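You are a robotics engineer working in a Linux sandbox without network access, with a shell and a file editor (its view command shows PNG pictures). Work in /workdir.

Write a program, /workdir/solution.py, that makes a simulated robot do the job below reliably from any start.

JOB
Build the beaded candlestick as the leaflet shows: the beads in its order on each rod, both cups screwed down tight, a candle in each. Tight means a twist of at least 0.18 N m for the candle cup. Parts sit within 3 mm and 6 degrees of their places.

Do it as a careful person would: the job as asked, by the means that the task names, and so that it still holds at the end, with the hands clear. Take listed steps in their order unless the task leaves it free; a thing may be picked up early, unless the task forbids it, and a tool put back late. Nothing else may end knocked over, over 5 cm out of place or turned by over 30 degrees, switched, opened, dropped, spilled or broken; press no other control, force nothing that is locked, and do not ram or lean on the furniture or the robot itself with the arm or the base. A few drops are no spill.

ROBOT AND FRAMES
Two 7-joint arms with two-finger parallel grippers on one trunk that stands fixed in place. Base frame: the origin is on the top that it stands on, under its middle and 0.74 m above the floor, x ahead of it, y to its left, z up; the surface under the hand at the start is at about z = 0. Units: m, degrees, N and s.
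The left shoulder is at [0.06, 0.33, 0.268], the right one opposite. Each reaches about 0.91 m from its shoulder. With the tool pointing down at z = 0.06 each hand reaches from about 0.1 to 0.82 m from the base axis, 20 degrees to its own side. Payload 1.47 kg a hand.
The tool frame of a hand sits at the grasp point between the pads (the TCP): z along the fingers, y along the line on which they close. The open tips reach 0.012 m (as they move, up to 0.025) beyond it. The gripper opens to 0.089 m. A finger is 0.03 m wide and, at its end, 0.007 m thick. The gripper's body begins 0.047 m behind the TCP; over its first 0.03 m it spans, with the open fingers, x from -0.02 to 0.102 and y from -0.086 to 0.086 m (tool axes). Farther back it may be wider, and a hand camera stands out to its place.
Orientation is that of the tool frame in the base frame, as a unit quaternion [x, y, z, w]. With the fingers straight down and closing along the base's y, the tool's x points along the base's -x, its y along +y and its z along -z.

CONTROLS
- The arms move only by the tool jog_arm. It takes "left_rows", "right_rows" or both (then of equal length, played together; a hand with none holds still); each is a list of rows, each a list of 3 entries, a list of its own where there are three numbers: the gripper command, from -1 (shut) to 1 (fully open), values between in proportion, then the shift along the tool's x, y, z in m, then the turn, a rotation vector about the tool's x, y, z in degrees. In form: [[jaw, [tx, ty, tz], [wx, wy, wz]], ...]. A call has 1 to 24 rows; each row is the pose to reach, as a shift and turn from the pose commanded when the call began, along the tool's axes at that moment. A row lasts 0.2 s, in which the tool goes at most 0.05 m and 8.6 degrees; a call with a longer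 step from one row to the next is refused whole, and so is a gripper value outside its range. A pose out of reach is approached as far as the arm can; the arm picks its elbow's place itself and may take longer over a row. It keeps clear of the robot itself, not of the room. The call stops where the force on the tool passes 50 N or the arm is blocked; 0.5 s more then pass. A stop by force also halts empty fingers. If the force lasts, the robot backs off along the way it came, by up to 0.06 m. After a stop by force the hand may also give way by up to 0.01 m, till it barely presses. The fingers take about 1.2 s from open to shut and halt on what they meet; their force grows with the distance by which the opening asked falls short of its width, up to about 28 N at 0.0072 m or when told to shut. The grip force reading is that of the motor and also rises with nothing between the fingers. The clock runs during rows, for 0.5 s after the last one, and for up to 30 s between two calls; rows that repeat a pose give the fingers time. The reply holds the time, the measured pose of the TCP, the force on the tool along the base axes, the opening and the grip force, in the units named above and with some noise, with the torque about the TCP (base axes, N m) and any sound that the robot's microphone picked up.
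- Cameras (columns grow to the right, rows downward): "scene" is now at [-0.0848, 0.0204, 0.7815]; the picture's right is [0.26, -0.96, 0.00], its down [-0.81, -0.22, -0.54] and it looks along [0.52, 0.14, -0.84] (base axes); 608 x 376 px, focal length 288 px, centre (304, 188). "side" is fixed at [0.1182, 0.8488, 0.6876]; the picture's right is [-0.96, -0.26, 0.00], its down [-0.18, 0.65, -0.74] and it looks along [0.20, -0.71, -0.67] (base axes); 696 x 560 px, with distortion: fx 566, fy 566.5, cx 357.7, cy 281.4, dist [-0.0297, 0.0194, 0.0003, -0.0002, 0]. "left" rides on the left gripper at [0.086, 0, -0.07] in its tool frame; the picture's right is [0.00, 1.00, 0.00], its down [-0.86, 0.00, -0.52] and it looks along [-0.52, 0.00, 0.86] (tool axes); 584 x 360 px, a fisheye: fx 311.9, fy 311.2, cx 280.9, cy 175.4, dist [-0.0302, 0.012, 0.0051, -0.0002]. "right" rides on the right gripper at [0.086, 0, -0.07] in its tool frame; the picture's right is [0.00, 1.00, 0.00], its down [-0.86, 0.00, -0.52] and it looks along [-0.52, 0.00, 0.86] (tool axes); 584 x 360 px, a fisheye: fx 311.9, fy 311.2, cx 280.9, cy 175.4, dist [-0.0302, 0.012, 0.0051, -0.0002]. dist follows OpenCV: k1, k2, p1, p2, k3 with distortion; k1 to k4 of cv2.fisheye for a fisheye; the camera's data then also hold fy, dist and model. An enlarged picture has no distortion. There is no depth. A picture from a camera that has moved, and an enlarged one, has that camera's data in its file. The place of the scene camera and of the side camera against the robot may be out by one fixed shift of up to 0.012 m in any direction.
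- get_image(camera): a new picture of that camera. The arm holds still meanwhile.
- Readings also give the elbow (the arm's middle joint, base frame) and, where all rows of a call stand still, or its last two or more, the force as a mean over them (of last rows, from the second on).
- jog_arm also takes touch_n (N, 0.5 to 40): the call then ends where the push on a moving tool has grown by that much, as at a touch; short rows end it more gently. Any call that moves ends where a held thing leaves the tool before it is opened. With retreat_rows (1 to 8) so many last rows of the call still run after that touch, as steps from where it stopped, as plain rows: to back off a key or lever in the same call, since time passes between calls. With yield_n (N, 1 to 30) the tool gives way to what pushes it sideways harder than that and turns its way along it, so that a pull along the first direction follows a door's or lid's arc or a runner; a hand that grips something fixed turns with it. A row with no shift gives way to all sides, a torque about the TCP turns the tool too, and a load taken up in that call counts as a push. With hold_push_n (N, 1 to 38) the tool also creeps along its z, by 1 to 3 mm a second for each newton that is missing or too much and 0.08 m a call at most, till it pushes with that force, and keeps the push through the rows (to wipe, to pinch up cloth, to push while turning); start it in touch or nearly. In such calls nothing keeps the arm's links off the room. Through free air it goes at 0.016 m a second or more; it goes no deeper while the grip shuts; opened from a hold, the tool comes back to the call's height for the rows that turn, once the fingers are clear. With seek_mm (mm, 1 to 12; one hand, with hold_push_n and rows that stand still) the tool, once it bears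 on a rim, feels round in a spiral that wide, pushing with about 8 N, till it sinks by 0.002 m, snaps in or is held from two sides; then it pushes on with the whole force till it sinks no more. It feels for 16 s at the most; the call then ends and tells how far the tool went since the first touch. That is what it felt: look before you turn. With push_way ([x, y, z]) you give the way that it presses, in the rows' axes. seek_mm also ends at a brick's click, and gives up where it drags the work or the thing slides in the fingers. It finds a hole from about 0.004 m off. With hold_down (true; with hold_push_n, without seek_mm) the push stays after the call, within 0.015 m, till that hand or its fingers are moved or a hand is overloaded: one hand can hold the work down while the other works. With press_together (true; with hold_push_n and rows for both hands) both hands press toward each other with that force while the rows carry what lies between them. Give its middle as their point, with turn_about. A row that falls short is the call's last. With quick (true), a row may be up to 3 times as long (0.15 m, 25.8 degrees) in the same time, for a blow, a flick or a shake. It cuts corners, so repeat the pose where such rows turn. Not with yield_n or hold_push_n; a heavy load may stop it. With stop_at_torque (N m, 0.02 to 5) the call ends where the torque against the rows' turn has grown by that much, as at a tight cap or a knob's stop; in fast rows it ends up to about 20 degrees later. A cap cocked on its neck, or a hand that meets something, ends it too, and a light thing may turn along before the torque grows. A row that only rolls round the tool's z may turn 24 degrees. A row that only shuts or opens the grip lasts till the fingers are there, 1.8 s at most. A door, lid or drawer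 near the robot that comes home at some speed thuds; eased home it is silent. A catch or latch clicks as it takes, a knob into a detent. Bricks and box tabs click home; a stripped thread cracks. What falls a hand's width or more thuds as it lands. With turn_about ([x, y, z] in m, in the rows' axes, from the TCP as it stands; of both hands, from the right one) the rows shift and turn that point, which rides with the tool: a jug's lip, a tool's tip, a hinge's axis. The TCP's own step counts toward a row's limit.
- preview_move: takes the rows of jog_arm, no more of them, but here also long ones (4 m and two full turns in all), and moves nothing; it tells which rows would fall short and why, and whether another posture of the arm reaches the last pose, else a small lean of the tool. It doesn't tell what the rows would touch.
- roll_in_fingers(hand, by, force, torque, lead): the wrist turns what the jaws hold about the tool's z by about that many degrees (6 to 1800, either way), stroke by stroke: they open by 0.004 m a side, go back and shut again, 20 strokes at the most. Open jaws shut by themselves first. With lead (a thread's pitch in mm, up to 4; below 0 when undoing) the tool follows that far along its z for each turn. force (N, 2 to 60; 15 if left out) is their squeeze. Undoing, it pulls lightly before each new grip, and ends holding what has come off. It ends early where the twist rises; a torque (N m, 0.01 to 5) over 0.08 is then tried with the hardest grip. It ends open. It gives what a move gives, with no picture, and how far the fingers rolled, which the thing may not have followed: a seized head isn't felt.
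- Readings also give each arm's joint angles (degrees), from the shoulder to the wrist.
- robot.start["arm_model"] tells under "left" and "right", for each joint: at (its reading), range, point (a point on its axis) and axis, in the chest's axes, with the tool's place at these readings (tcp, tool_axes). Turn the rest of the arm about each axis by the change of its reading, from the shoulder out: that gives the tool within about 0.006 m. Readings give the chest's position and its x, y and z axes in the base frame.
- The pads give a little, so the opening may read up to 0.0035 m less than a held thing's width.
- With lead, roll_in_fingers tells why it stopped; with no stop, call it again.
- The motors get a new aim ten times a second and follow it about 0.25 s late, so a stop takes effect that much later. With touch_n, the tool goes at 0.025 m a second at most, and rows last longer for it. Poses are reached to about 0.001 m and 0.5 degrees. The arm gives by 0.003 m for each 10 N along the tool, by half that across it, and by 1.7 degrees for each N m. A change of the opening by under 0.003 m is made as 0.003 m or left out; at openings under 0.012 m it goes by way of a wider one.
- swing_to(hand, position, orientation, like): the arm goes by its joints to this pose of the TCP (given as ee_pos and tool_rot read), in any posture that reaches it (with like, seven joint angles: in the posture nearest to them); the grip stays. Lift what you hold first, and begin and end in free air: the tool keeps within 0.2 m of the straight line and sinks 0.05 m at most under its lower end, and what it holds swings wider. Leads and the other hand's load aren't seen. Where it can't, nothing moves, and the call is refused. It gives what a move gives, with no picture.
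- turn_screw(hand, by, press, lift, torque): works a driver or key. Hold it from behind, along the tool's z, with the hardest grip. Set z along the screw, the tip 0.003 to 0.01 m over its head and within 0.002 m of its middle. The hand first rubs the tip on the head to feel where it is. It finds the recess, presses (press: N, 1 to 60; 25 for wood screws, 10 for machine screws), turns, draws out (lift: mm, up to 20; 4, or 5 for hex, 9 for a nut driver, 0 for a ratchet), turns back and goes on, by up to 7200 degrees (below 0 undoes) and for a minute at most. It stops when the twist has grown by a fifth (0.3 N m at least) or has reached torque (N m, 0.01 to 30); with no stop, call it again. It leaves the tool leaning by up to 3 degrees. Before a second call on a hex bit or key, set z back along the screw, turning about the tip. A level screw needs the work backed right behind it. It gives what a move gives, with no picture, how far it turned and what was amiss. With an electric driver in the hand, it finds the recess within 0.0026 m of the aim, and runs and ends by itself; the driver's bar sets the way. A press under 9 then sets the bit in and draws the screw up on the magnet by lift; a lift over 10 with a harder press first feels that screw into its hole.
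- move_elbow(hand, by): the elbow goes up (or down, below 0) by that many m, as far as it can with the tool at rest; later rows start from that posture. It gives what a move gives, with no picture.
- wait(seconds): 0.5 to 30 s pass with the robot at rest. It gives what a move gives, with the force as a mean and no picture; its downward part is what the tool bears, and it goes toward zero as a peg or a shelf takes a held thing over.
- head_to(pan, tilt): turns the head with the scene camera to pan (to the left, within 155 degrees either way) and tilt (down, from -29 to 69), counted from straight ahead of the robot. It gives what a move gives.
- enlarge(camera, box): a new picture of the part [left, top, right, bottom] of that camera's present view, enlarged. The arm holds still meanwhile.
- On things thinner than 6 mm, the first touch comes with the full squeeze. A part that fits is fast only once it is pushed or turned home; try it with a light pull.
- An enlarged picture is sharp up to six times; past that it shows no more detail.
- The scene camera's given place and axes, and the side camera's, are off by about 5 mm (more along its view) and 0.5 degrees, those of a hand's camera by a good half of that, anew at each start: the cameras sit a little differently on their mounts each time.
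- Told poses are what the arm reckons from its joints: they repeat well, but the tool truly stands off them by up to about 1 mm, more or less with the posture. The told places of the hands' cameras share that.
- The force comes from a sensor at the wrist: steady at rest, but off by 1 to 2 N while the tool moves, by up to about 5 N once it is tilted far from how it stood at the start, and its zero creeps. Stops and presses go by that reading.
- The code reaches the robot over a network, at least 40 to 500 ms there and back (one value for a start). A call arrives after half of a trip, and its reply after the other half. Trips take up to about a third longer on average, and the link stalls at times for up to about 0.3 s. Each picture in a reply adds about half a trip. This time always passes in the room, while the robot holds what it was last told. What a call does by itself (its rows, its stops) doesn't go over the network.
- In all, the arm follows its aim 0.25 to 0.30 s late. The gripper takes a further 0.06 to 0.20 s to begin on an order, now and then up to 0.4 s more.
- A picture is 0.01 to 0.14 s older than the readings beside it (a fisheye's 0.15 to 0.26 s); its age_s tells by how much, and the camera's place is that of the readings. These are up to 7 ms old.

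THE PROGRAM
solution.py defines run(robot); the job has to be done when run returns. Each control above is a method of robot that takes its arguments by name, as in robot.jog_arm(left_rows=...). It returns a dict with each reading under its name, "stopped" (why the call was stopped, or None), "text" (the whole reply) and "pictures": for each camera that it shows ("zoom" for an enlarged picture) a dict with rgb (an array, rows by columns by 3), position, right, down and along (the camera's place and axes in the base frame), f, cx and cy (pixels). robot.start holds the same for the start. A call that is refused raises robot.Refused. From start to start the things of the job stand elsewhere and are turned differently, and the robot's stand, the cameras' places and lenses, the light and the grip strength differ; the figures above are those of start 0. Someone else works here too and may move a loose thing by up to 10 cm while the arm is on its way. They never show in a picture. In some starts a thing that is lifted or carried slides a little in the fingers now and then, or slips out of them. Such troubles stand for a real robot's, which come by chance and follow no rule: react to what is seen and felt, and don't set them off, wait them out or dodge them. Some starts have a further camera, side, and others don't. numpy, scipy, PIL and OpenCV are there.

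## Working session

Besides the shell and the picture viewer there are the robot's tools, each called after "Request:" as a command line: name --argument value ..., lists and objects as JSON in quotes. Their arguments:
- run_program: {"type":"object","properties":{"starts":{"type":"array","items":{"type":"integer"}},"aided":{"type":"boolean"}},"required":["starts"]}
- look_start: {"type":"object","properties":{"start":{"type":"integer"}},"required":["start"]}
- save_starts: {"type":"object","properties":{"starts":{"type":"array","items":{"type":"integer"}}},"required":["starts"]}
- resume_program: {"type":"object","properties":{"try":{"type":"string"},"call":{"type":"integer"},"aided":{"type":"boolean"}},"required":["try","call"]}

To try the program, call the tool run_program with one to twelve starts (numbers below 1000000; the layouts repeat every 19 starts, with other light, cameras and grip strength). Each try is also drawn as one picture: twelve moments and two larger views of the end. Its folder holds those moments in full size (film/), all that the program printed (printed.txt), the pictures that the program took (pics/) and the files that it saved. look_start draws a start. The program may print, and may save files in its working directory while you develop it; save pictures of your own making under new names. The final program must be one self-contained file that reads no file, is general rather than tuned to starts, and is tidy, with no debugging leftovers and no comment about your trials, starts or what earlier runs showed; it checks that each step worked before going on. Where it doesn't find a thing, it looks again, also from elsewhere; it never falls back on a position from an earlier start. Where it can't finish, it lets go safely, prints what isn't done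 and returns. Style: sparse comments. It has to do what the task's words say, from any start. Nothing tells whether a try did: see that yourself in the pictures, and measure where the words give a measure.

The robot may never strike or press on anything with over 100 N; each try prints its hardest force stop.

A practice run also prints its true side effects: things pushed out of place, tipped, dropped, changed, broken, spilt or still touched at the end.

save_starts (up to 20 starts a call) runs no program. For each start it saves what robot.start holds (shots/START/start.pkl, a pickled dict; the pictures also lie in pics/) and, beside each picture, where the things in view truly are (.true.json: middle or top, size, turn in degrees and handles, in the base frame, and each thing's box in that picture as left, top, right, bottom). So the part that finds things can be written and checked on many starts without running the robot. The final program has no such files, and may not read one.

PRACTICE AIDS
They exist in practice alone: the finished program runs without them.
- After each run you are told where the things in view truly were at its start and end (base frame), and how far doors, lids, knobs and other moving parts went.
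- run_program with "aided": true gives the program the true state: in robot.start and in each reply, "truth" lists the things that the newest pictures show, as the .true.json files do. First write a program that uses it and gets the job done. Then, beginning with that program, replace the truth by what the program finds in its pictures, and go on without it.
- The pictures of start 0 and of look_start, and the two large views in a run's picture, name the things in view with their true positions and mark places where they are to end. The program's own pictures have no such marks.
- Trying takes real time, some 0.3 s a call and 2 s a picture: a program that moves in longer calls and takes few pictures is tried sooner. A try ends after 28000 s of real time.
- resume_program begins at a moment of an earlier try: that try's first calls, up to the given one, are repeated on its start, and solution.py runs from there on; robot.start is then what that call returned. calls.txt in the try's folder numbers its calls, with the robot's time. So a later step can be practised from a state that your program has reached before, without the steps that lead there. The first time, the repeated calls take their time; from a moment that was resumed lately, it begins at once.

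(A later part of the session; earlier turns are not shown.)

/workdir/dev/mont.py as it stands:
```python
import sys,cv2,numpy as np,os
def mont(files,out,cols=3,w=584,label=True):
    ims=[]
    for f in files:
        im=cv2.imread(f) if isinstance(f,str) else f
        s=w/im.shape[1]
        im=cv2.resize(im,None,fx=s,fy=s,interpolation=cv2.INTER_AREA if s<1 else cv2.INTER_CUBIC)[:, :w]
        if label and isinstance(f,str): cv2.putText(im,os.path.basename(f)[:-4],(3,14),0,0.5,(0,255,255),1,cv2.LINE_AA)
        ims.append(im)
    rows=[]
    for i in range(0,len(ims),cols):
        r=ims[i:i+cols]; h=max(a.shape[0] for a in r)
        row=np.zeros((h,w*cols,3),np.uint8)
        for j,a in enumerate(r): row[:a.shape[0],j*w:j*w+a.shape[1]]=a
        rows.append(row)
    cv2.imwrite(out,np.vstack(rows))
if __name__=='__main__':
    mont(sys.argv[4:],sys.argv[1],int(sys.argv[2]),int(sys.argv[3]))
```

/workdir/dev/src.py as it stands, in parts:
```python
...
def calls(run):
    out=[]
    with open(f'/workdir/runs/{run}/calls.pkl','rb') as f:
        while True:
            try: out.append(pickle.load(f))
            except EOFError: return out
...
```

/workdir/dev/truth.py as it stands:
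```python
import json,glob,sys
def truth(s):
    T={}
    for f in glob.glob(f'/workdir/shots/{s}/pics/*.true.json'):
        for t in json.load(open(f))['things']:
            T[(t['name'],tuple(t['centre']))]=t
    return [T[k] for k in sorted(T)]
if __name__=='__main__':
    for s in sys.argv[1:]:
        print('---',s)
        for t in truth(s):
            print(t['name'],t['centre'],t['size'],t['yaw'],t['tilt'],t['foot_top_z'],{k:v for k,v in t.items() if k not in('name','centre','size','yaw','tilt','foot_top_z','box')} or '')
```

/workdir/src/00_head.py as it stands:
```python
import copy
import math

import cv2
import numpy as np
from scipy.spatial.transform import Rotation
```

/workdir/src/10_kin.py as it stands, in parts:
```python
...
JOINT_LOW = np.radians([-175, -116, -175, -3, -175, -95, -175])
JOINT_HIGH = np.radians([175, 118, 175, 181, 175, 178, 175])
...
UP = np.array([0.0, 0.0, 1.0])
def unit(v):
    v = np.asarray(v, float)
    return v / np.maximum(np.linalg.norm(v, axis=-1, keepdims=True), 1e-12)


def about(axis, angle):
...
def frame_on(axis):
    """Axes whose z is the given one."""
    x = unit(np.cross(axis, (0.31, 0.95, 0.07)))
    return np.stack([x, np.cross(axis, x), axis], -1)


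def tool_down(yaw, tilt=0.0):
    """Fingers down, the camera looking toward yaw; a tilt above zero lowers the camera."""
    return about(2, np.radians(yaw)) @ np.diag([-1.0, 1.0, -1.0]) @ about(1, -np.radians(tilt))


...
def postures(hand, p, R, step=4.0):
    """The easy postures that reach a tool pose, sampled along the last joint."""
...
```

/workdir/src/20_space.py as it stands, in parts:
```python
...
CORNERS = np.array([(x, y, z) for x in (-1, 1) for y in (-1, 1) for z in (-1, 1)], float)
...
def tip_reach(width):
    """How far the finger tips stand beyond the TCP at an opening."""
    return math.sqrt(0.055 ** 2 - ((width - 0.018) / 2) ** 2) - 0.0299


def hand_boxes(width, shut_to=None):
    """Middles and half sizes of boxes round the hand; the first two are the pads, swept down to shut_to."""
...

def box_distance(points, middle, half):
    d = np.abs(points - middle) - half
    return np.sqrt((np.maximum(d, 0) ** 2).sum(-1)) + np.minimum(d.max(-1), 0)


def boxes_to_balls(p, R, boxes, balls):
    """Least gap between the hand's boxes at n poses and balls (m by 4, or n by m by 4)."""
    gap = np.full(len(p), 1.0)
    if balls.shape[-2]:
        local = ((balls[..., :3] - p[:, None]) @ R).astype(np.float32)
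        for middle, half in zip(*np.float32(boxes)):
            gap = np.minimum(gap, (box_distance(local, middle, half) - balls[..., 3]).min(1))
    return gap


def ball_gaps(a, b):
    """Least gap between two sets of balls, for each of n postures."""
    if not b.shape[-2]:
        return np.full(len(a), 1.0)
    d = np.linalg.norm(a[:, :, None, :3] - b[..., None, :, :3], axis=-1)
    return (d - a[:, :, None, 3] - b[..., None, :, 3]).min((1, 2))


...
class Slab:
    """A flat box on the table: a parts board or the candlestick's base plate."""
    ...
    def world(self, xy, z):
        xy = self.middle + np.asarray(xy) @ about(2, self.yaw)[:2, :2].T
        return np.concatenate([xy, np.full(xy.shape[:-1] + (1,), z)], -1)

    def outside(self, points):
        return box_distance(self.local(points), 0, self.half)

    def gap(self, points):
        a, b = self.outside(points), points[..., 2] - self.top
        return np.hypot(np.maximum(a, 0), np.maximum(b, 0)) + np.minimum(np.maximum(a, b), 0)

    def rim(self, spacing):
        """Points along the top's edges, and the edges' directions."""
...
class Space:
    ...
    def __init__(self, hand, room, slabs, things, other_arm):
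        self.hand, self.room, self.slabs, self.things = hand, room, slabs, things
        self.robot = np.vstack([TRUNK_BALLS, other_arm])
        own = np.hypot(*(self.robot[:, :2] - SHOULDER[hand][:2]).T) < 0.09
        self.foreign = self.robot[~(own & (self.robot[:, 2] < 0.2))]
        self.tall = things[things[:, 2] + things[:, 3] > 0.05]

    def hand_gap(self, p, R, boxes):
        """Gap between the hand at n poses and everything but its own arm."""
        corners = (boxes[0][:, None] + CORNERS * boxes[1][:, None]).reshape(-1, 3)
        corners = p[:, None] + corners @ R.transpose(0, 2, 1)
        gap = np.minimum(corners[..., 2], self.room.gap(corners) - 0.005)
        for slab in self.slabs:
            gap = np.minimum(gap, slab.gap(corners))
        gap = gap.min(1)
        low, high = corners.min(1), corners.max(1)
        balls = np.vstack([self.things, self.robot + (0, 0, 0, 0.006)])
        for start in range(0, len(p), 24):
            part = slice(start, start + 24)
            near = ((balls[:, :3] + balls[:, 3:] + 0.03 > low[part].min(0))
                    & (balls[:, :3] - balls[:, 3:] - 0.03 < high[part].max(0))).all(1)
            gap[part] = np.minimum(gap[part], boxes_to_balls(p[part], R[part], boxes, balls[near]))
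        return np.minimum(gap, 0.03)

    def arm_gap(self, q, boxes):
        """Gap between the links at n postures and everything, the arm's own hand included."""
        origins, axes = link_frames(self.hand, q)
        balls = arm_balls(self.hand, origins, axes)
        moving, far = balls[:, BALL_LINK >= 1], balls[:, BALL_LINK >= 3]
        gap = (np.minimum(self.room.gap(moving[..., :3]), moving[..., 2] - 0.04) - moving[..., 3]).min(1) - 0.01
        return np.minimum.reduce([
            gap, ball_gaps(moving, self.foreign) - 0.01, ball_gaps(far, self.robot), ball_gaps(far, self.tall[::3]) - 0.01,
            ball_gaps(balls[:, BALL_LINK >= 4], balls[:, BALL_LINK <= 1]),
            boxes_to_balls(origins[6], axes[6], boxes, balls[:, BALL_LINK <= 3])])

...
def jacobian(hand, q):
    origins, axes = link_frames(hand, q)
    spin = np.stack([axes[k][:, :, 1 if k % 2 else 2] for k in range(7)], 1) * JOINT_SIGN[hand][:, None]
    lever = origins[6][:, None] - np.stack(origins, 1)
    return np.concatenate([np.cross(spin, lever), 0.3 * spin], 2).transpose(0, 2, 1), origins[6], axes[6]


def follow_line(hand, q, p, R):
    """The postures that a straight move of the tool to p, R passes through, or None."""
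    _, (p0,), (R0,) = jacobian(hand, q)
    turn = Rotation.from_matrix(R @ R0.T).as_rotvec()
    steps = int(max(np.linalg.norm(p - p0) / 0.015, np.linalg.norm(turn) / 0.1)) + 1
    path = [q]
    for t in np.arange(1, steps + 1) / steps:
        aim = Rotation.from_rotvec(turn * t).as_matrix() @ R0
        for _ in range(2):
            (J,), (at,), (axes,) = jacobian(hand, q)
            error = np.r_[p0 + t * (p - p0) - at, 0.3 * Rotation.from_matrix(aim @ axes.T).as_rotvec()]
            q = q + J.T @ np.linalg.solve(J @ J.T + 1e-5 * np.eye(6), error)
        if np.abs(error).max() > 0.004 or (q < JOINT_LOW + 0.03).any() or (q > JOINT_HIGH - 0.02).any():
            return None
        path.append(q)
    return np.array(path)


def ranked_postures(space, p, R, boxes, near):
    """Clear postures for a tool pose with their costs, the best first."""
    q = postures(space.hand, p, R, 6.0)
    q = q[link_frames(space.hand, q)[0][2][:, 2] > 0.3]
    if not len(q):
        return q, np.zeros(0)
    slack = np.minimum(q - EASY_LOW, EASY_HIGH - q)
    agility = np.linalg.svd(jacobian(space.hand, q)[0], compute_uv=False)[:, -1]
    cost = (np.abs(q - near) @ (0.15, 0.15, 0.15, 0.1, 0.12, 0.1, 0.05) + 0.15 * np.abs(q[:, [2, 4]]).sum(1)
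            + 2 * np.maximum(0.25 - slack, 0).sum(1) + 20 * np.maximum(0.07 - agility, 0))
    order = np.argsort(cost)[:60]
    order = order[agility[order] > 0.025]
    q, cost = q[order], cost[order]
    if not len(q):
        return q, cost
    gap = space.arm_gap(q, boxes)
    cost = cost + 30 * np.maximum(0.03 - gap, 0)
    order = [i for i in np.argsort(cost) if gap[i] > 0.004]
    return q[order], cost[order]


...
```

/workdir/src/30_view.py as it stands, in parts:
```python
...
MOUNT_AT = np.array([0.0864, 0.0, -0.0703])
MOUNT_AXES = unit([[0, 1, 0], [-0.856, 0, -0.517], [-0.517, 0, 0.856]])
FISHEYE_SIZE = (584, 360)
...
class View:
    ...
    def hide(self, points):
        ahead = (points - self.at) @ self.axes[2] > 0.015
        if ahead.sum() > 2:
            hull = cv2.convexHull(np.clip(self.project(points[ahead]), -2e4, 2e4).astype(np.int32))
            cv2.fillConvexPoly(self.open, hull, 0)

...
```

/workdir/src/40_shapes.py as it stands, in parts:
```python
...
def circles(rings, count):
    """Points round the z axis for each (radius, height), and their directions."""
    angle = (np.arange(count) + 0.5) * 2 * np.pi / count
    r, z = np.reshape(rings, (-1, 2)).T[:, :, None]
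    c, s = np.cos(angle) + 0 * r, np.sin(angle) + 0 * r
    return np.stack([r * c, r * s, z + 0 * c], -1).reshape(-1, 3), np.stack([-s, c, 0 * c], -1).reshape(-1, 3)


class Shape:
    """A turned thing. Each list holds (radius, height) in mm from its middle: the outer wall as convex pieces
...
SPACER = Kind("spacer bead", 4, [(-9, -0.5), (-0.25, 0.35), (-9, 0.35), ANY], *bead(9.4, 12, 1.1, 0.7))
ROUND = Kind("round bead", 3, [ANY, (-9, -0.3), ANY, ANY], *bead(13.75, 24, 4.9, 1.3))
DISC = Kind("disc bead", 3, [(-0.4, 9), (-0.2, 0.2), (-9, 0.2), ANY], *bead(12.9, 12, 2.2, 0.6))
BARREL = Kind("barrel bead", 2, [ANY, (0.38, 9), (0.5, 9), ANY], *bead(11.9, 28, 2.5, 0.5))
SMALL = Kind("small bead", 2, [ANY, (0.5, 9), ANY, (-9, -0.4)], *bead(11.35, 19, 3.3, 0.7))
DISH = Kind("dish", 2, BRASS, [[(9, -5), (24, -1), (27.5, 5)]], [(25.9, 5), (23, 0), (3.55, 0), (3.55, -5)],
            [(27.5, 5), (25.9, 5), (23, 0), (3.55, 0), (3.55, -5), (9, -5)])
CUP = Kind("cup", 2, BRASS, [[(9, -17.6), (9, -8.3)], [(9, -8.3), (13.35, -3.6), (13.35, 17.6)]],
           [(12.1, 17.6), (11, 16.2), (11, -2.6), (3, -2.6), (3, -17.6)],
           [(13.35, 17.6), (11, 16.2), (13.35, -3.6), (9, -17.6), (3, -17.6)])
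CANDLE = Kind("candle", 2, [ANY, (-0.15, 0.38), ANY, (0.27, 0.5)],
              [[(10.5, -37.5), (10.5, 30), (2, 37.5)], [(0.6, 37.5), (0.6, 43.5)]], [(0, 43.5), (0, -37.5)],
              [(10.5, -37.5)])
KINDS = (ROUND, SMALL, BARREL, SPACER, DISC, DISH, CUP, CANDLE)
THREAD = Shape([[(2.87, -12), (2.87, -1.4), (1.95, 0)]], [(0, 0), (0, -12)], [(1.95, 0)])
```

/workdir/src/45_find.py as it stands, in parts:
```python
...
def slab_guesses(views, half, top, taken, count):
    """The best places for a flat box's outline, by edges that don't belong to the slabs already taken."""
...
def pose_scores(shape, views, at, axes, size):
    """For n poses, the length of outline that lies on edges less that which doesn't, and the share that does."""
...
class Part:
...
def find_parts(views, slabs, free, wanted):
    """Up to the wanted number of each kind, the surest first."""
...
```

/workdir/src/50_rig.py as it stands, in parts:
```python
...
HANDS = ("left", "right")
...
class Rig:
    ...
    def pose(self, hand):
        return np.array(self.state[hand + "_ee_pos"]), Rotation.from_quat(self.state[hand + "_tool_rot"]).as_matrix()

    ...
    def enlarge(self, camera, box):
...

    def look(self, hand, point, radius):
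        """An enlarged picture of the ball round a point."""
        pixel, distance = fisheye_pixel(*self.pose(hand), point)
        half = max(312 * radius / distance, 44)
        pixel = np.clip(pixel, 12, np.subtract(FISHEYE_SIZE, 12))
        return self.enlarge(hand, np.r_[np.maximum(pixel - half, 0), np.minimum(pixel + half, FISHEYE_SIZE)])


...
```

View /workdir/view/c.png

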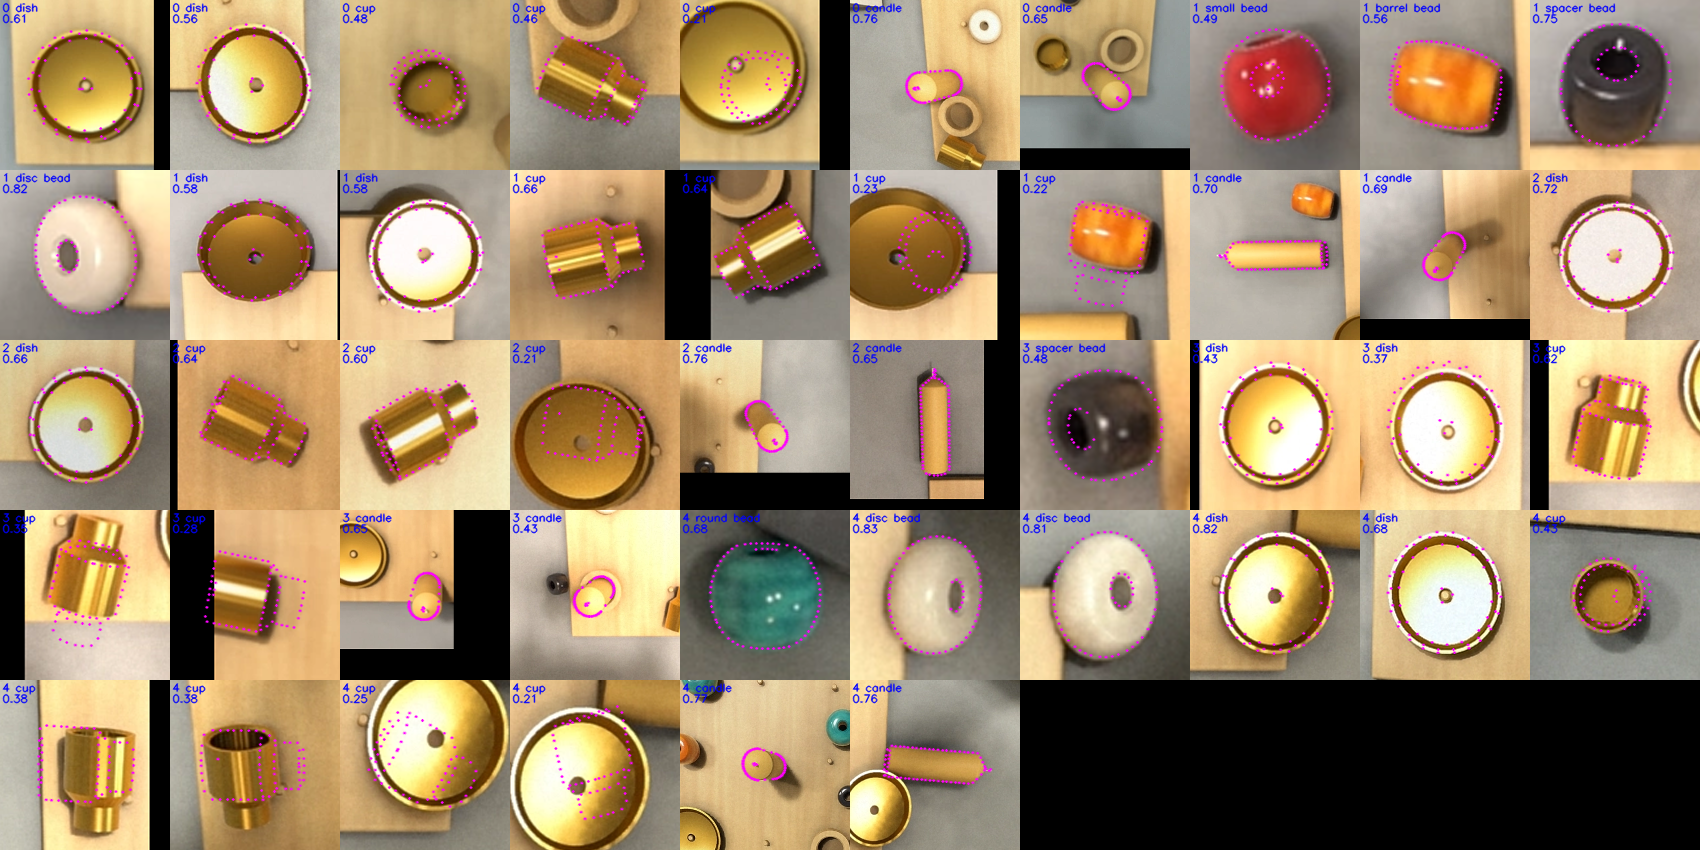

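```bash
cd /workdir && cat dev/t2.py | head -30; cat dev/t8.py | head -40; python3 - <<'E'
import sys; sys.path.insert(0,'dev')
from src import *
for run in ('011_start0','012_start0','013_start0'):
  for i,(n,k,r) in enumerate(calls(run)):
    if n=='roll_in_fingers' or 'stop_at_torque' in k or 'hold_down' in k:
        print(run,i,n,{a:b for a,b in k.items() if 'rows' not in a},r.get('t'),r.get('right_joint angles'),r.get('right_ee_pos'),r.get('right_gripper_width'),r.get('right_wrist_torque'),r.get('stopped'),[l for l in r['text'].split('\n') if not l.startswith(('left_','right_','chest','head pan','t:'))])
E
```

```text
from src import *
V=views_of('017_start0'); I={v.index:v for v in V}
offs={}
for h,ids in(('left',(9,10,12)),('right',(68,69,71))):
    offs[h],sh=mount_error([I[i] for i in ids]); print(h,offs[h]*1000,sh)
old=pickle.load(open('dev/offs.pkl','rb')); print(old[0,'left']*1000,old[0,'right']*1000)
for v in V: v.correct(offs[v.camera])
pickle.dump(offs,open('dev/offs17.pkl','wb'))
def rect(v,c,half,res=0.0001,hz=None):
    c=np.array(c); d=unit((c-v.at)*[1,1,0]); s=np.cross(d,UP); hz=hz or half
    a=np.arange(-half,half,res); b=np.arange(hz,-hz,-res); A,B=np.meshgrid(a,b)
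    im=sample(v.rgb,v.project(c+A[...,None]*s+B[...,None]*UP))[...,::-1].copy()
    for k in np.arange(-60,61,5):
        x=int((k/1000+half)/res); cv2.line(im,(x,0),(x,8),(0,0,255)); cv2.putText(im,str(k),(x-8,20),0,0.35,(0,0,255))
    for z in range(0,240,2):
        y=int((c[2]+hz-z/1000)/res); cv2.line(im,(0,y),(8 if z%10 else 20,y),(0,0,255))
        if z%10==0: cv2.putText(im,str(z),(22,y+4),0,0.4,(0,0,255))
    print(v.index,v.at)
    return im
S=[0.396,0.0705]
T=[0.298,0.0895]
mont([rect(I[57],S+[0.065],0.03,hz=0.04),rect(I[59],S+[0.035],0.03,hz=0.04),rect(I[46],T+[0.165],0.012,0.00004,hz=0.016)],'view/a.png',3,600)
from sv import *
from scipy.optimize import least_squares
o17=pickle.load(open('dev/offs17.pkl','rb'))
I={v.index:v for v in views_of('017_start0',o17)}
for v in I.values(): v.open[:]=1
S=np.array([0.3955,0.0715,0])
data={'spacer':[(55,0.106),(59,0.023)],'round':[(55,0.088),(57,0.088)],'small':[(57,0.0665),(59,0.0665)],'barrel':[(59,0.043),(57,0.043)]}
P0={'spacer':(9.4,12,0.9,1.2),'round':(13.75,24,4.2,1.5),'small':(11.4,19,2.7,1.2),'barrel':(11.95,28,2.5,1.5),'disc':(12.8,12,2.0,1.5)}
ims=[]
def sil(v,prof,at):
    cloud=at+circles(0.001*prof,180)[0]; uv=v.project(cloud); h=cv2.convexHull(np.float32(uv)); return h
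for n in P0:
    D=[(I[i],S+[0,0,z]) for i,z in data[n]] if n in data else [(I[61],np.array([0.4365,0.397,0.016])),(I[12],np.array([0.437,0.396,0.015])),(I[12],np.array([0.47,0.341,0.015]))]
    R,H,a,b=P0[n]; k=Shape(*bead(R,H,a,b)); E=[]
    for v,at in D:
        g=at+np.mgrid[-0.004:0.0041:0.0005,-0.004:0.0041:0.0005].reshape(2,-1).T@frame_on(unit(v.at-at)).T[:2]
        at=g[pose_scores(k,[v],g,UP+0*g,0.0005)[0].argmax()]
        at=Fit([v],k.outline,at,np.eye(3),[0.001,0.001,1e-5]+[1e-4]*3,(0.0008,0.0005),frame=frame_on(unit(v.at-at))).at
        loop=sil(v,np.array(bead(R,H,a,b)[0][0]),at)[:,0]; loop=loop[::max(1,len(loop)//150)].astype(float); nrm=unit(np.roll(loop,-1,0)-np.roll(loop,1,0))[:,::-1]*(1,-1)
        px=v.scale(at)/1000; st=np.linspace(-0.8,0.8,33)*px; e=v.edge(loop[:,None]+st[:,None]*nrm[:,None],nrm[:,None],1.0)
        good=e.max(1)>0.08
        if n in data:
            side=np.abs(nrm[:,0])>0.55; good&=side
        E.append((v,at,(loop+st[e.argmax(1)][:,None]*nrm)[good],px))
    def res(x):
        prof=np.array(bead(x[0],H,x[1],x[2])[0][0]); r=[]
        for j,(v,at,pts,px) in enumerate(E):
            h=sil(v,prof,at+0.001*x[3+2*j:5+2*j]@v.axes[:2]); r+=[cv2.pointPolygonTest(h,(float(p[0]),float(p[1])),True)/px for p in pts]
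        return np.array(r)
    f=least_squares(res,np.r_[R,a,b,np.full(2*len(E),0.1)],loss='cauchy',f_scale=0.08,diff_step=2e-2,x_scale=0.1)
    print(n,f.x[:3].round(2),'end',(f.x[0]-f.x[1]-f.x[2]).round(2),'mad %.3f'%np.median(np.abs(f.fun)),len(f.fun))
011_start0 5 roll_in_fingers {'hand': 'right', 'by': 720, 'lead': 1.0, 'torque': 0.25, 'force': 15} 285.4 [50.7, 13.2, -0.4, 109.6, -0.2, 57.5, 47.8] [0.3946, 0.0711, 0.173] 0.0411 [0.02, -0.02, 0.0] None ['fingers rolled: 720.0', 'strokes: 5']
011_start0 8 roll_in_fingers {'hand': 'right', 'by': 720, 'lead': 1.0, 'torque': 0.25, 'force': 15} 337.6 [38.8, 14.1, 12.4, 109.2, -4.2, 58.1, 50.9] [0.3952, 0.0705, 0.1709] 0.0411 [0.01, -0.01, 0.0] None ['fingers rolled: 720.0', 'strokes: 6']
011_start0 11 roll_in_fingers {'hand': 'right', 'by': 720, 'lead': 1.0, 'torque': 0.25, 'force': 15} 398.7 [32.2, 14.5, 19.7, 109.3, -6.4, 58.4, 24.5] [0.3934, 0.0694, 0.1695] 0.0411 [0.03, -0.03, 0.01] the twist at the wrist rose to the torque asked for ['fingers rolled: 691.0', 'strokes: 7', 'stopped: the twist at the wrist rose to the torque asked for']
011_start0 14 roll_in_fingers {'hand': 'right', 'by': 720, 'lead': 1.0, 'torque': 0.25, 'force': 15} 427.8 [28.6, 15.1, 23.6, 108.9, -7.2, 58.9, -4.1] [0.3933, 0.0702, 0.1697] 0.0408 [0.02, 0.0, 0.01] the twist at the wrist rose to the torque asked for ['fingers rolled: 133.0', 'strokes: 4', 'stopped: the twist at the wrist rose to the torque asked for']
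011_start0 17 roll_in_fingers {'hand': 'right', 'by': 720, 'lead': 1.0, 'torque': 0.25, 'force': 15} 443.7 [28.4, 15.6, 23.7, 108.1, -6.8, 59.6, -4.1] [0.3941, 0.0708, 0.1699] 0.0408 [0.03, -0.02, 0.01] the twist at the wrist rose to the torque asked for ['fingers rolled: 60.0', 'strokes: 2', 'stopped: the twist at the wrist rose to the torque asked for']
012_start0 20 jog_arm {'hold_push_n': 15, 'hold_down': True, 'push_way': [-0.7071067811865476, -1.3610553130495912e-16, 0.7071067811865475]} 270.6 [61.6, 13.2, -12.2, 109.7, 3.3, 57.5, -131.9] [0.3945, 0.0717, 0.1757] 0.0403 [0.04, -0.01, 0.0] None ["left joints allow a turn about the tool's z of: [350.0, -90.0]"]
012_start0 21 roll_in_fingers {'hand': 'right', 'by': 1080, 'lead': 1.0, 'torque': 0.3, 'force': 15} 337.1 [42.8, 13.5, 8.0, 109.2, -2.4, 58.0, 47.8] [0.3953, 0.0711, 0.174] 0.0411 [0.02, -0.01, 0.0] None ['fingers rolled: 1080.0', 'strokes: 7']
012_start0 23 roll_in_fingers {'hand': 'right', 'by': 1080, 'lead': 1.0, 'torque': 0.3, 'force': 15} 403.2 [45.8, 13.6, 4.7, 109.6, -1.5, 57.3, 157.5] [0.3955, 0.0711, 0.1715] 0.0411 [0.01, -0.04, 0.01] None ['fingers rolled: 1010.0', 'strokes: 7']
012_start0 25 roll_in_fingers {'hand': 'right', 'by': 1080, 'lead': 1.0, 'torque': 0.3, 'force': 15} 428.6 [37.0, 13.9, 14.5, 109.6, -4.7, 57.5, 70.8] [0.3947, 0.0715, 0.1713] 0.0408 [0.02, -0.04, 0.01] the twist at the wrist rose to the torque asked for ['fingers rolled: 132.0', 'strokes: 3', 'stopped: the twist at the wrist rose to the torque asked for']
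```

```bash
cd /workdir
python3 - <<'E'
s=open('src/20_space.py').read()
old=s[s.index('    def hand_gap(self'):s.index('    def arm_gap(self')]
new='''    def ground_gap(self, points):
        return np.min([points[..., 2]] + [slab.gap(points, 0.0015) for slab in self.slabs], 0)

    def hand_gap(self, p, R, boxes, sink=0.0):
        """Gap between the hand at n poses and everything but its own arm; the ground counts as lower by sink."""
        corners = p[:, None] + box_corners(boxes) @ np.swapaxes(R, -1, -2)
        gap = np.minimum(self.ground_gap(corners) + sink, self.room.gap(corners) - 0.005).min(1)
        low, high, R = corners.min(1), corners.max(1), np.broadcast_to(R, (len(p), 3, 3))
        balls = np.vstack([self.things, self.robot + (0, 0, 0, 0.006)])
        for start in range(0, len(p), 24):
            part = slice(start, start + 24)
            near = ((balls[:, :3] + balls[:, 3:] + 0.03 > low[part].min(0))
                    & (balls[:, :3] - balls[:, 3:] - 0.03 < high[part].max(0))).all(1)
            gap[part] = np.minimum(gap[part], boxes_to_balls(p[part], R[part], boxes, balls[near]))
        return np.minimum(gap, 0.03)

'''
s=s.replace(old,new)
s=s.replace('''def box_distance(points, middle, half):
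    d = np.abs(points - middle) - half
    return np.sqrt((np.maximum(d, 0) ** 2).sum(-1)) + np.minimum(d.max(-1), 0)
''','''def box_corners(boxes):
    return (boxes[0][:, None] + CORNERS * boxes[1][:, None]).reshape(-1, 3)


def box_distance(coordinates, middle, half):
    """Signed distance to a box; the coordinates run along the first axis."""
    d = [np.abs(c - m) - h for c, m, h in zip(coordinates, middle, half)]
    return np.sqrt(sum(np.maximum(v, 0) ** 2 for v in d)) + np.minimum(reduce(np.maximum, d), 0)
''')
s=s.replace('''        local = ((balls[..., :3] - p[:, None]) @ R).astype(np.float32)
        for middle, half in zip(*np.float32(boxes)):
            gap = np.minimum(gap, (box_distance(local, middle, half) - balls[..., 3]).min(1))
    return gap
''','''        local = np.ascontiguousarray(np.moveaxis((balls[..., :3] - p[:, None]) @ R, -1, 0), np.float32)
        distance = reduce(np.minimum, (box_distance(local, *box) for box in zip(*np.float32(boxes))))
        gap = (distance - balls[..., 3]).min(1)
    return gap
''')
s=s.replace('''        return box_distance(self.local(points), 0, self.half)

    def gap(self, points):
        a, b = self.outside(points), points[..., 2] - self.top
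''','''        return box_distance(np.moveaxis(self.local(points), -1, 0), (0, 0), self.half)

    def gap(self, points, wider=0.0):
        a, b = self.outside(points) - wider, points[..., 2] - self.top
''')
s=s.replace('''    d = np.linalg.norm(a[:, :, None, :3] - b[..., None, :, :3], axis=-1)
''','''    d = np.sqrt(sum((a[:, :, None, k] - b[..., None, :, k]) ** 2 for k in range(3)))
''')
s=s.replace('''        self.tall = things[things[:, 2] + things[:, 3] > 0.05]
''','''        tall = things[things[:, 2] + things[:, 3] > 0.05]
        self.tall = tall[np.unique(np.round(tall[:, :3] / 0.012), axis=0, return_index=True)[1]]
''').replace('self.tall[::3]) - 0.01','self.tall) - 0.015')
old=s[s.index('def follow_line'):s.index('def ranked_postures')]
new='''def follow_line(space, q, p, R, boxes):
    """The posture in which a straight move of the tool to p, R ends, and the share of the way that the arm has clear."""
    _, (p0,), (R0,) = jacobian(space.hand, q)
    turn = Rotation.from_matrix(R @ R0.T).as_rotvec()
    steps = int(max(np.linalg.norm(p - p0) / 0.015, np.linalg.norm(turn) / 0.1)) + 1
    path = [q]
    for t in np.arange(1, steps + 1) / steps:
        aim = Rotation.from_rotvec(turn * t).as_matrix() @ R0
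        for _ in range(2):
            (J,), (at,), (axes,) = jacobian(space.hand, q)
            error = np.r_[p0 + t * (p - p0) - at, 0.3 * Rotation.from_matrix(aim @ axes.T).as_rotvec()]
            q = q + J.T @ np.linalg.solve(J @ J.T + 1e-5 * np.eye(6), error)
        if np.abs(error).max() > 0.003 or (q < JOINT_LOW + 0.07).any() or (q > JOINT_HIGH - 0.07).any():
            break
        path.append(q)
    gap = space.arm_gap(np.array(path), boxes)
    last = np.cumprod(gap > min(0.003, gap[0] - 0.001)).sum() - 1
    return path[last], last / steps


'''
s=s.replace(old,new)
open('src/20_space.py','w').write(s)
s=open('src/00_head.py').read().replace('import math\n','import math\nfrom collections import namedtuple\nfrom functools import reduce\nfrom itertools import product\n')
open('src/00_head.py','w').write(s)
E
cat > src/55_world.py <<'E'


# ---------------------------------------------------------------- what stands on the table

TALL, SHORT = 0, 1
ROD_NAMES = ("tall", "short")
LEAFLET_ORDER = ((SPACER, ROUND, DISC, BARREL, DISC, ROUND, SMALL, SPACER, DISH, CUP),
                 (SPACER, BARREL, DISC, SMALL, ROUND, SPACER, DISH, CUP))
TIP_HEIGHTS, FIRST_SEAT, CUP_ENTRY = (0.172, 0.136), 0.017, 0.002
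PEGS = list(product((-0.06, 0, 0.06), (-0.1, -0.043, 0.014))) + [(0.008, 0.088), (-0.058, 0.088)]
RING = (0.066, 0.088)


def as_balls(points, radius):
    return np.column_stack([points, np.full(len(points), radius)])


class Stand:
    """The base plate with its two rods and what is on them."""

    def __init__(self):
        self.stacks, self.tight, self.tips = ([], []), [False, False], []

    def stand_on(self, plate, way):
        self.tips = [plate.world((way * x, 0), z) for x, z in zip((0.05, -0.05), TIP_HEIGHTS)]

    @property
    def plate(self):
        along = self.tips[TALL] - self.tips[SHORT]
        return Slab(np.mean(self.tips, 0)[:2], math.atan2(along[1], along[0]), PLATE_HALF, PLATE_TOP)

    def seats(self, rod):
        """The height of each part's bottom, and of the next one's."""
        seats = [FIRST_SEAT]
        for kind in self.stacks[rod]:
            if kind is CUP and not self.tight[rod]:
                seats[-1] = TIP_HEIGHTS[rod] - CUP_ENTRY
            seats.append(seats[-1] + {DISH: 0.005, CUP: 0.015}.get(kind, kind.height))
        return seats

    def parts(self, rod):
        return [Part(kind, np.r_[self.tips[rod][:2], seat - kind.bottom], UP)
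                for kind, seat in zip(self.stacks[rod], self.seats(rod))]

    def mouth(self, rod):
        """Where the next part's bottom enters: the rod's tip or the cup's rim."""
        if CUP in self.stacks[rod]:
            return self.parts(rod)[self.stacks[rod].index(CUP)].at + CUP.top * UP
        return self.tips[rod]

    def landmark(self, rod):
        """The shape by which the mouth is found, and its place."""
        if CUP in self.stacks[rod]:
            return CUP, self.mouth(rod) - CUP.top * UP
        bare = TIP_HEIGHTS[rod] - self.seats(rod)[-1]
        return next(end for end in ROD_ENDS if -end.bottom < bare), self.tips[rod]

    def balls(self, rod):
        tip = self.tips[rod]
        shaft = np.linspace(tip - 0.003 * UP, tip * (1, 1, 0), 50)
        collar = tip * (1, 1, 0) + circles((0.011, FIRST_SEAT), 16)[0]
        return np.vstack([as_balls(shaft, 0.003), as_balls(collar, 0)] + [part.balls for part in self.parts(rod)])

    @property
    def top(self):
        return max([TIP_HEIGHTS[TALL]] + [part.at[2] + part.kind.top for rod in (TALL, SHORT) for part in self.parts(rod)[-1:]])

    def support(self, views):
        """How well the pictures show the rods' ends and the uppermost parts where they are thought to be."""
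        shifts, total = np.mgrid[-0.004:0.0041:0.001, -0.004:0.0041:0.001, 0:1].reshape(3, -1).T, 0.0
        for rod in (TALL, SHORT):
            for shape, at in [self.landmark(rod)] + [(part.kind, part.at) for part in self.parts(rod)[-1:]]:
                total += pose_scores(shape, views, at + shifts, UP + 0 * shifts, 0.0006)[1].max()
        return total


class World:
    def __init__(self, room):
        self.room, self.stand, self.boards, self.parts = room, Stand(), [], []

    @property
    def slabs(self):
        return self.boards + ([self.stand.plate] if self.stand.tips else [])

    def things(self, but=None):
        """Balls round everything on the table."""
        balls = [part.balls for part in self.parts if part is not but]
        balls += [as_balls(slab.rim(0.005)[0] - 0.003 * UP, 0) for slab in self.slabs]
        for board, side in zip(self.boards, (-1, 1)):
            balls.append(as_balls(board.world(np.multiply(PEGS, (1, side)), board.top + 0.004), 0.0025))
            ring = circles([(0.017, 0.016), (0.012, 0.016), (0.017, 0.008)], 22)[0]
            balls.append(as_balls(board.world(np.multiply(RING, (1, side)), board.top) + ring, 0.0005))
        balls += [self.stand.balls(rod) for rod in range(len(self.stand.tips))]
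        return np.vstack(balls + [np.zeros((0, 4))])

    def headroom(self):
        """Large balls over wherever the rods may be, to keep the swings above them."""
        middle = self.stand.plate.middle if self.stand.tips else (0.3, 0.13)
        grid = np.mgrid[-0.1:0.101:0.05, -0.1:0.101:0.05, 0:1].reshape(3, -1).T
        return as_balls(grid + np.r_[middle, self.stand.top - 0.055], 0.055)

    def read(self, views, held):
        """Finds the boards, the base and the loose parts."""
        self.boards = sorted(slab_guesses(views, BOARD_HALF, BOARD_TOP, [], 2), key=lambda board: board.middle[1])
        options = []
        for plate, way in product(slab_guesses(views, PLATE_HALF, PLATE_TOP, self.boards, 2), (1, -1)):
            self.stand.stand_on(plate, way)
            options.append((self.stand.support(views) + 2 * plate.score, self.stand.tips))
        self.stand.tips = max(options, key=lambda option: option[0])[1]
        free = self.room.gap(TABLE) > 0.005
        for rod, tip in enumerate(self.stand.tips):
            free &= np.linalg.norm((TABLE - tip)[..., :2], axis=-1) > 0.018
            for view, part in product(views, self.stand.parts(rod)):
                view.hide(part.at + 1.1 * part.kind.hull)
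        used = self.stand.stacks[TALL] + self.stand.stacks[SHORT] + held
        self.parts = find_parts(views, self.slabs, free, {kind: kind.count - used.count(kind) for kind in KINDS})
E
cat > src/60_plan.py <<'E'


# ---------------------------------------------------------------- choosing grasps

LEANS = np.arange(-90, 51, 10)
SIGHT_LEAN = -46
GRIP_HEIGHTS = {DISH: (0.004,), CUP: (0.007,), CANDLE: (0.018, 0.006, -0.006)}
FINGER_PLAY = 0.004

Grasp = namedtuple("Grasp", "cost part p R hold opening")
Approach = namedtuple("Approach", "cost hand q high low R")


class Hold:
    """A part between the fingers, in the tool's frame."""

    def __init__(self, kind, at, axis):
        self.kind, self.at, self.axis = kind, at, axis
        self.bottom = at + kind.bottom * axis
        self.key = tuple(np.round(np.r_[at * 10, axis], 2))
        self.failures = 0

    @property
    def hull(self):
        return self.at + self.kind.hull @ frame_on(self.axis).T

    @property
    def boxes(self):
        low, high = self.hull.min(0), self.hull.max(0)
        middles, halves = hand_boxes(2 * self.kind.radius)
        return np.vstack([middles, (low + high) / 2]), np.vstack([halves, (high - low) / 2])

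    @property
    def releasing(self):
        return hand_boxes(2 * (self.kind.radius + FINGER_PLAY), 2 * self.kind.radius)


def turn_between(a, b):
    """The least rotation that takes one direction to another."""
    normal = np.cross(a, b)
    return Rotation.from_rotvec(unit(normal) * math.atan2(np.linalg.norm(normal), a @ b)).as_matrix()


def angle_between(a, b):
    return np.degrees(np.arccos(np.clip((a * b).sum(-1), -1, 1)))


def grasp_options(part, space, play):
    """Grasps that close across a part's axis and stay above the ground, with what they cost before clearance counts."""
    kind, opening = part.kind, 2 * (part.kind.radius + play)
    corners, tip = box_corners(hand_boxes(opening, 2 * kind.radius)), tip_reach(2 * kind.radius)
    spots = np.array(list(product(GRIP_HEIGHTS.get(kind, (0,)), (-0.011, -0.008, -0.004, 0, 0.004, 0.008, 0.011),
                                  (0.016, 0.012, 0.009, 0.007, 0.0055, 0.0045))))
    margin = np.minimum(0.0147 - np.abs(spots[:, 1]), spots[:, 2] - 0.001)
    spot_cost = 1.6 * (np.maximum(0.009 - margin, 0) / 0.0055) ** 2 + 4 * np.abs(spots[:, 1]) - 10 * spots[:, 2]
    side = unit(np.cross(UP, part.axis) + (1e-6, 0, 0))
    options = []
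    for up, lean in product((part.axis, -part.axis)[:1 + kind.is_bead], LEANS):
        R = np.stack([side, np.cross(up, side), up], 1) @ about(2, np.radians(np.arange(0, 360, 15))) @ tool_down(0, lean)
        axis = tool_down(0, lean)[2]
        middles = np.column_stack([spots[:, 1], 0 * margin, tip - spots[:, 2]]) - spots[:, :1] * axis
        holds = [Hold(kind, middle, axis) for middle in middles]
        for R in R[(R[:, 2, 2] < -0.3) & (np.abs(R[:, 2, 1]) < 0.55)]:
            p, lowest = part.at - middles @ R.T, corners[np.argsort(corners @ R[2])[:24]] @ R.T
            clear = (space.ground_gap(p[:, None] + lowest).min(1) > 0.0002).reshape(-1, 6)
            cost = spot_cost + 0.8 * abs(math.sin(math.radians(lean - SIGHT_LEAN))) + 1.5 * abs(R[2, 1])
            for i in (6 * np.arange(len(clear)) + clear.argmax(1))[clear.any(1)]:
                options.append(Grasp(cost[i], part, p[i], R, holds[i], opening))
    return options


def with_clearance(grasps, space, least):
    """Those of one part's grasps that the hand can come down to, with a cost for tight ones."""
    part, boxes = grasps[0].part, hand_boxes(grasps[0].opening, 2 * grasps[0].part.kind.radius)
    p, R = np.array([grasp.p for grasp in grasps]), np.array([grasp.R for grasp in grasps])
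    gap = np.full(len(p), 1.0)
    for rise in (0, 0.008, 0.02, 0.04, 0.07, 0.11, 0.15):
        rows = np.flatnonzero(gap > least)
        if len(rows):
            at = p[rows] + rise * UP
            own = boxes_to_balls(at, R[rows], (boxes[0][4:], boxes[1][4:]), part.balls)
            gap[rows] = np.minimum.reduce([gap[rows], space.hand_gap(at, R[rows], boxes, 0.01), np.where(own > 0, 1, -1)])
    return [grasp._replace(cost=grasp.cost + 1.2 * (max(0.006 - g, 0) / 0.006) ** 2)
            for grasp, g in zip(grasps, gap) if g > least]


def approach(space, low, R, rise, boxes, near):
    """A posture above a tool pose from which the arm comes straight down to it, or None."""
    for q, cost, _ in zip(*ranked_postures(space, low + rise * UP, R, boxes, near), range(3)):
        end, share = follow_line(space, q, low, R, boxes)
        if share == 1:
            tight = 20 * max(0.02 - space.arm_gap(end[None], boxes)[0], 0)
            return Approach(cost + tight, space.hand, q, low + rise * UP, low, R)
    return None


class Placer:
    """Finds how a hand lowers a held part onto one rod."""

    def __init__(self, stand, rod, spaces, near):
        self.stand, self.rod, self.spaces, self.near = stand, rod, spaces, near
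        self.mouth, self.seat = stand.mouth(rod), stand.seats(rod)[-1]
        self.own, self.hover = stand.balls(rod), stand.top + 0.025
        self.postures, self.depths, self.plans = {}, {}, {}

    def tcp(self, hold, R, z):
        """Where the tool is with the part's bottom over the mouth at heights z."""
        return self.mouth * (1, 1, 0) + np.multiply.outer(z, UP) - R @ hold.bottom

    def heights(self, kind):
        """The heights of the part's bottom from where it may first be let go down to where it is home."""
        if kind is CUP:
            return np.array([self.mouth[2] - CUP_ENTRY - 0.002])
        first = max(self.mouth[2] - (0.014 if kind is CANDLE else 0.025), self.seat + 0.005)
        return np.linspace(first, self.seat + 0.001, int((first - self.seat) / 0.004) + 2)

    def fall_cost(self, kind, z):
        fall = z - self.heights(kind)[-1]
        return 5 * fall + 25 * max(fall - 0.06, 0)

    def deepest(self, hold):
        """How low the part gets before the hand meets this rod or its beads, or None."""
        if hold.key not in self.depths:
            R, z = frame_on(hold.axis).T, self.heights(hold.kind)
            clear = np.cumprod(boxes_to_balls(self.tcp(hold, R, z), R, hold.releasing, self.own) > 0.002)
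            self.depths[hold.key] = z[clear.sum() - 1] if clear[0] else None
        return self.depths[hold.key]

    def ranked(self, hand, hold):
        if (hand, hold.key[3:]) not in self.postures:
            found = []
            for R in about(2, np.radians(np.arange(0, 360, 20))) @ frame_on(hold.axis).T:
                q, cost = ranked_postures(self.spaces[hand], self.tcp(hold, R, self.hover), R, hold.boxes, self.near[hand])
                found += [(c, posture, R) for c, posture in zip(cost[:1], q)]
            self.postures[hand, hold.key[3:]] = sorted(found, key=lambda option: option[0])
        return self.postures[hand, hold.key[3:]]

    def plan(self, hand, hold):
        """The best approach, or None; its low end is where the part is let go."""
        if (hand, hold.key) not in self.plans:
            space, best, deepest = self.spaces[hand], None, self.deepest(hold)
            for cost, q, R in self.ranked(hand, hold) if deepest else ():
                if best and 0.4 * cost + self.fall_cost(hold.kind, deepest) > best.cost - 0.05:
                    break
                z = np.linspace(self.hover, deepest, int((self.hover - deepest) / 0.012) + 2)
                p = self.tcp(hold, R, z)
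                gap = space.hand_gap(p, R, hold.releasing)
                own = boxes_to_balls(p, R, hold.releasing, self.own)
                last = max(np.cumprod(gap > np.minimum(0.007, own - 1e-5)).sum() - 1, 0)
                lowest = self.hover + (z[last] - self.hover) * follow_line(space, q, p[last], R, hold.boxes)[1]
                cost = 0.4 * cost + self.fall_cost(hold.kind, lowest)
                if lowest < self.heights(hold.kind)[0] + 1e-6 and (not best or cost < best.cost):
                    best = Approach(cost, hand, q, p[0], self.tcp(hold, R, lowest), R)
            self.plans[hand, hold.key] = best
        return self.plans[hand, hold.key]


def choose_grasp(parts, spaces_without, placer, rise, near, play, least):
    """The best grasp on any of the parts and the approach to it, or None."""
    spaces = {part: spaces_without(part) for part in parts}
    options = [grasp._replace(cost=grasp.cost + part.reluctance(grasp.R))
               for part in parts for grasp in grasp_options(part, spaces[part]["left"], play)]
    options.sort(key=lambda grasp: grasp.cost)
    best, best_cost, reaches = None, np.inf, {}
    for start in range(0, len(options), 200):
        if options[start].cost + 0.9 > best_cost:
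            break
        chunk = []
        for part in parts:
            own = [grasp for grasp in options[start:start + 200] if grasp.part is part]
            chunk += with_clearance(own, spaces[part][None], least) if own else []
        if placer:
            chunk = [grasp for grasp in chunk if placer.deepest(grasp.hold)]
        fall = [placer.fall_cost(grasp.hold.kind, placer.deepest(grasp.hold)) if placer else 0 for grasp in chunk]
        for extra, grasp in sorted(zip(fall, chunk), key=lambda pair: pair[0] + pair[1].cost):
            if grasp.cost + extra + 0.7 > best_cost:
                break
            for hand in HANDS:
                key, space = (hand, grasp.part, grasp.R.tobytes()), spaces[grasp.part][hand]
                if key not in reaches:
                    boxes = grasp.hold.releasing
                    free = (space.hand_gap(grasp.p + np.outer((0, rise / 2, rise), UP), grasp.R, boxes, 0.01) > least).all()
                    reaches[key] = free and approach(space, grasp.p, grasp.R, rise, boxes, near[hand])
                down = reaches[key]
                if not down or grasp.cost + extra + 0.4 * down.cost + 0.2 > best_cost:
                    continue
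                onto = placer.plan(hand, grasp.hold) if placer else down._replace(cost=0)
                if onto and grasp.cost + 0.4 * down.cost + onto.cost < best_cost:
                    best, best_cost = (grasp, down), grasp.cost + 0.4 * down.cost + onto.cost
    return best


def visible_share(p, R, boxes, balls, targets):
    """For the tool at n places, the share of the target points that its camera sees past the hand and the balls."""
    local = (targets - p[:, None]) @ R
    rays = MOUNT_AT + (local - MOUNT_AT)[:, :, None] * np.linspace(0.15, 0.95, 28)[:, None]
    gap = reduce(np.minimum, (box_distance(np.moveaxis(rays, -1, 0), *box) for box in list(zip(*boxes))[:11]))
    for ball in balls:
        gap = np.minimum(gap, np.linalg.norm(rays - ball[:3], axis=-1) - ball[3])
    pixel = fisheye_pixel(local)
    return ((gap.min(-1) > 0.002) & (np.abs(pixel - (292, 180)) < (200, 160)).all(-1)).mean(1)
E
cat > src/50_rig.py.new <<'E'
E
rm src/50_rig.py.new
python3 - <<'E'
s=open('src/50_rig.py').read()
old=s[s.index('    def look(self'):]
new='''    def look(self, hand, points):
        """An enlarged picture that takes in the points."""
        p, R = self.pose(hand)
        pixels = fisheye_pixel((points - p) @ R)
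        half = max(np.ptp(pixels, axis=0).max() / 2 + 12, 48)
        middle = np.clip((pixels.min(0) + pixels.max(0)) / 2, 12, np.subtract(FISHEYE_SIZE, 12))
        return self.enlarge(hand, np.r_[np.maximum(middle - half, 0), np.minimum(middle + half, FISHEYE_SIZE)])


def fisheye_pixel(local):
    """Where points of the tool's frame show in the hand's camera."""
    c = (local - MOUNT_AT) @ MOUNT_AXES.T
    angle = np.arctan2(np.hypot(c[..., :1], c[..., 1:2]), c[..., 2:])
    return (281, 175) + 312 * angle * (1 - 0.025 * angle ** 2) * unit(c[..., :2])
'''
s=s.replace(old,new)
open('src/50_rig.py','w').write(s)
s=open('src/40_shapes.py').read()
s=s[:s.index('THREAD = ')]+'ROD_ENDS = [Shape([[(2.87, -bare), (2.87, -1.4), (1.95, 0)]], [(0, 0), (0, -bare)], [(1.95, 0)]) for bare in (22, 11, 6)]\n'
open('src/40_shapes.py','w').write(s)
E
grep -n "THREAD" -r src
```

```text
(no output)
```

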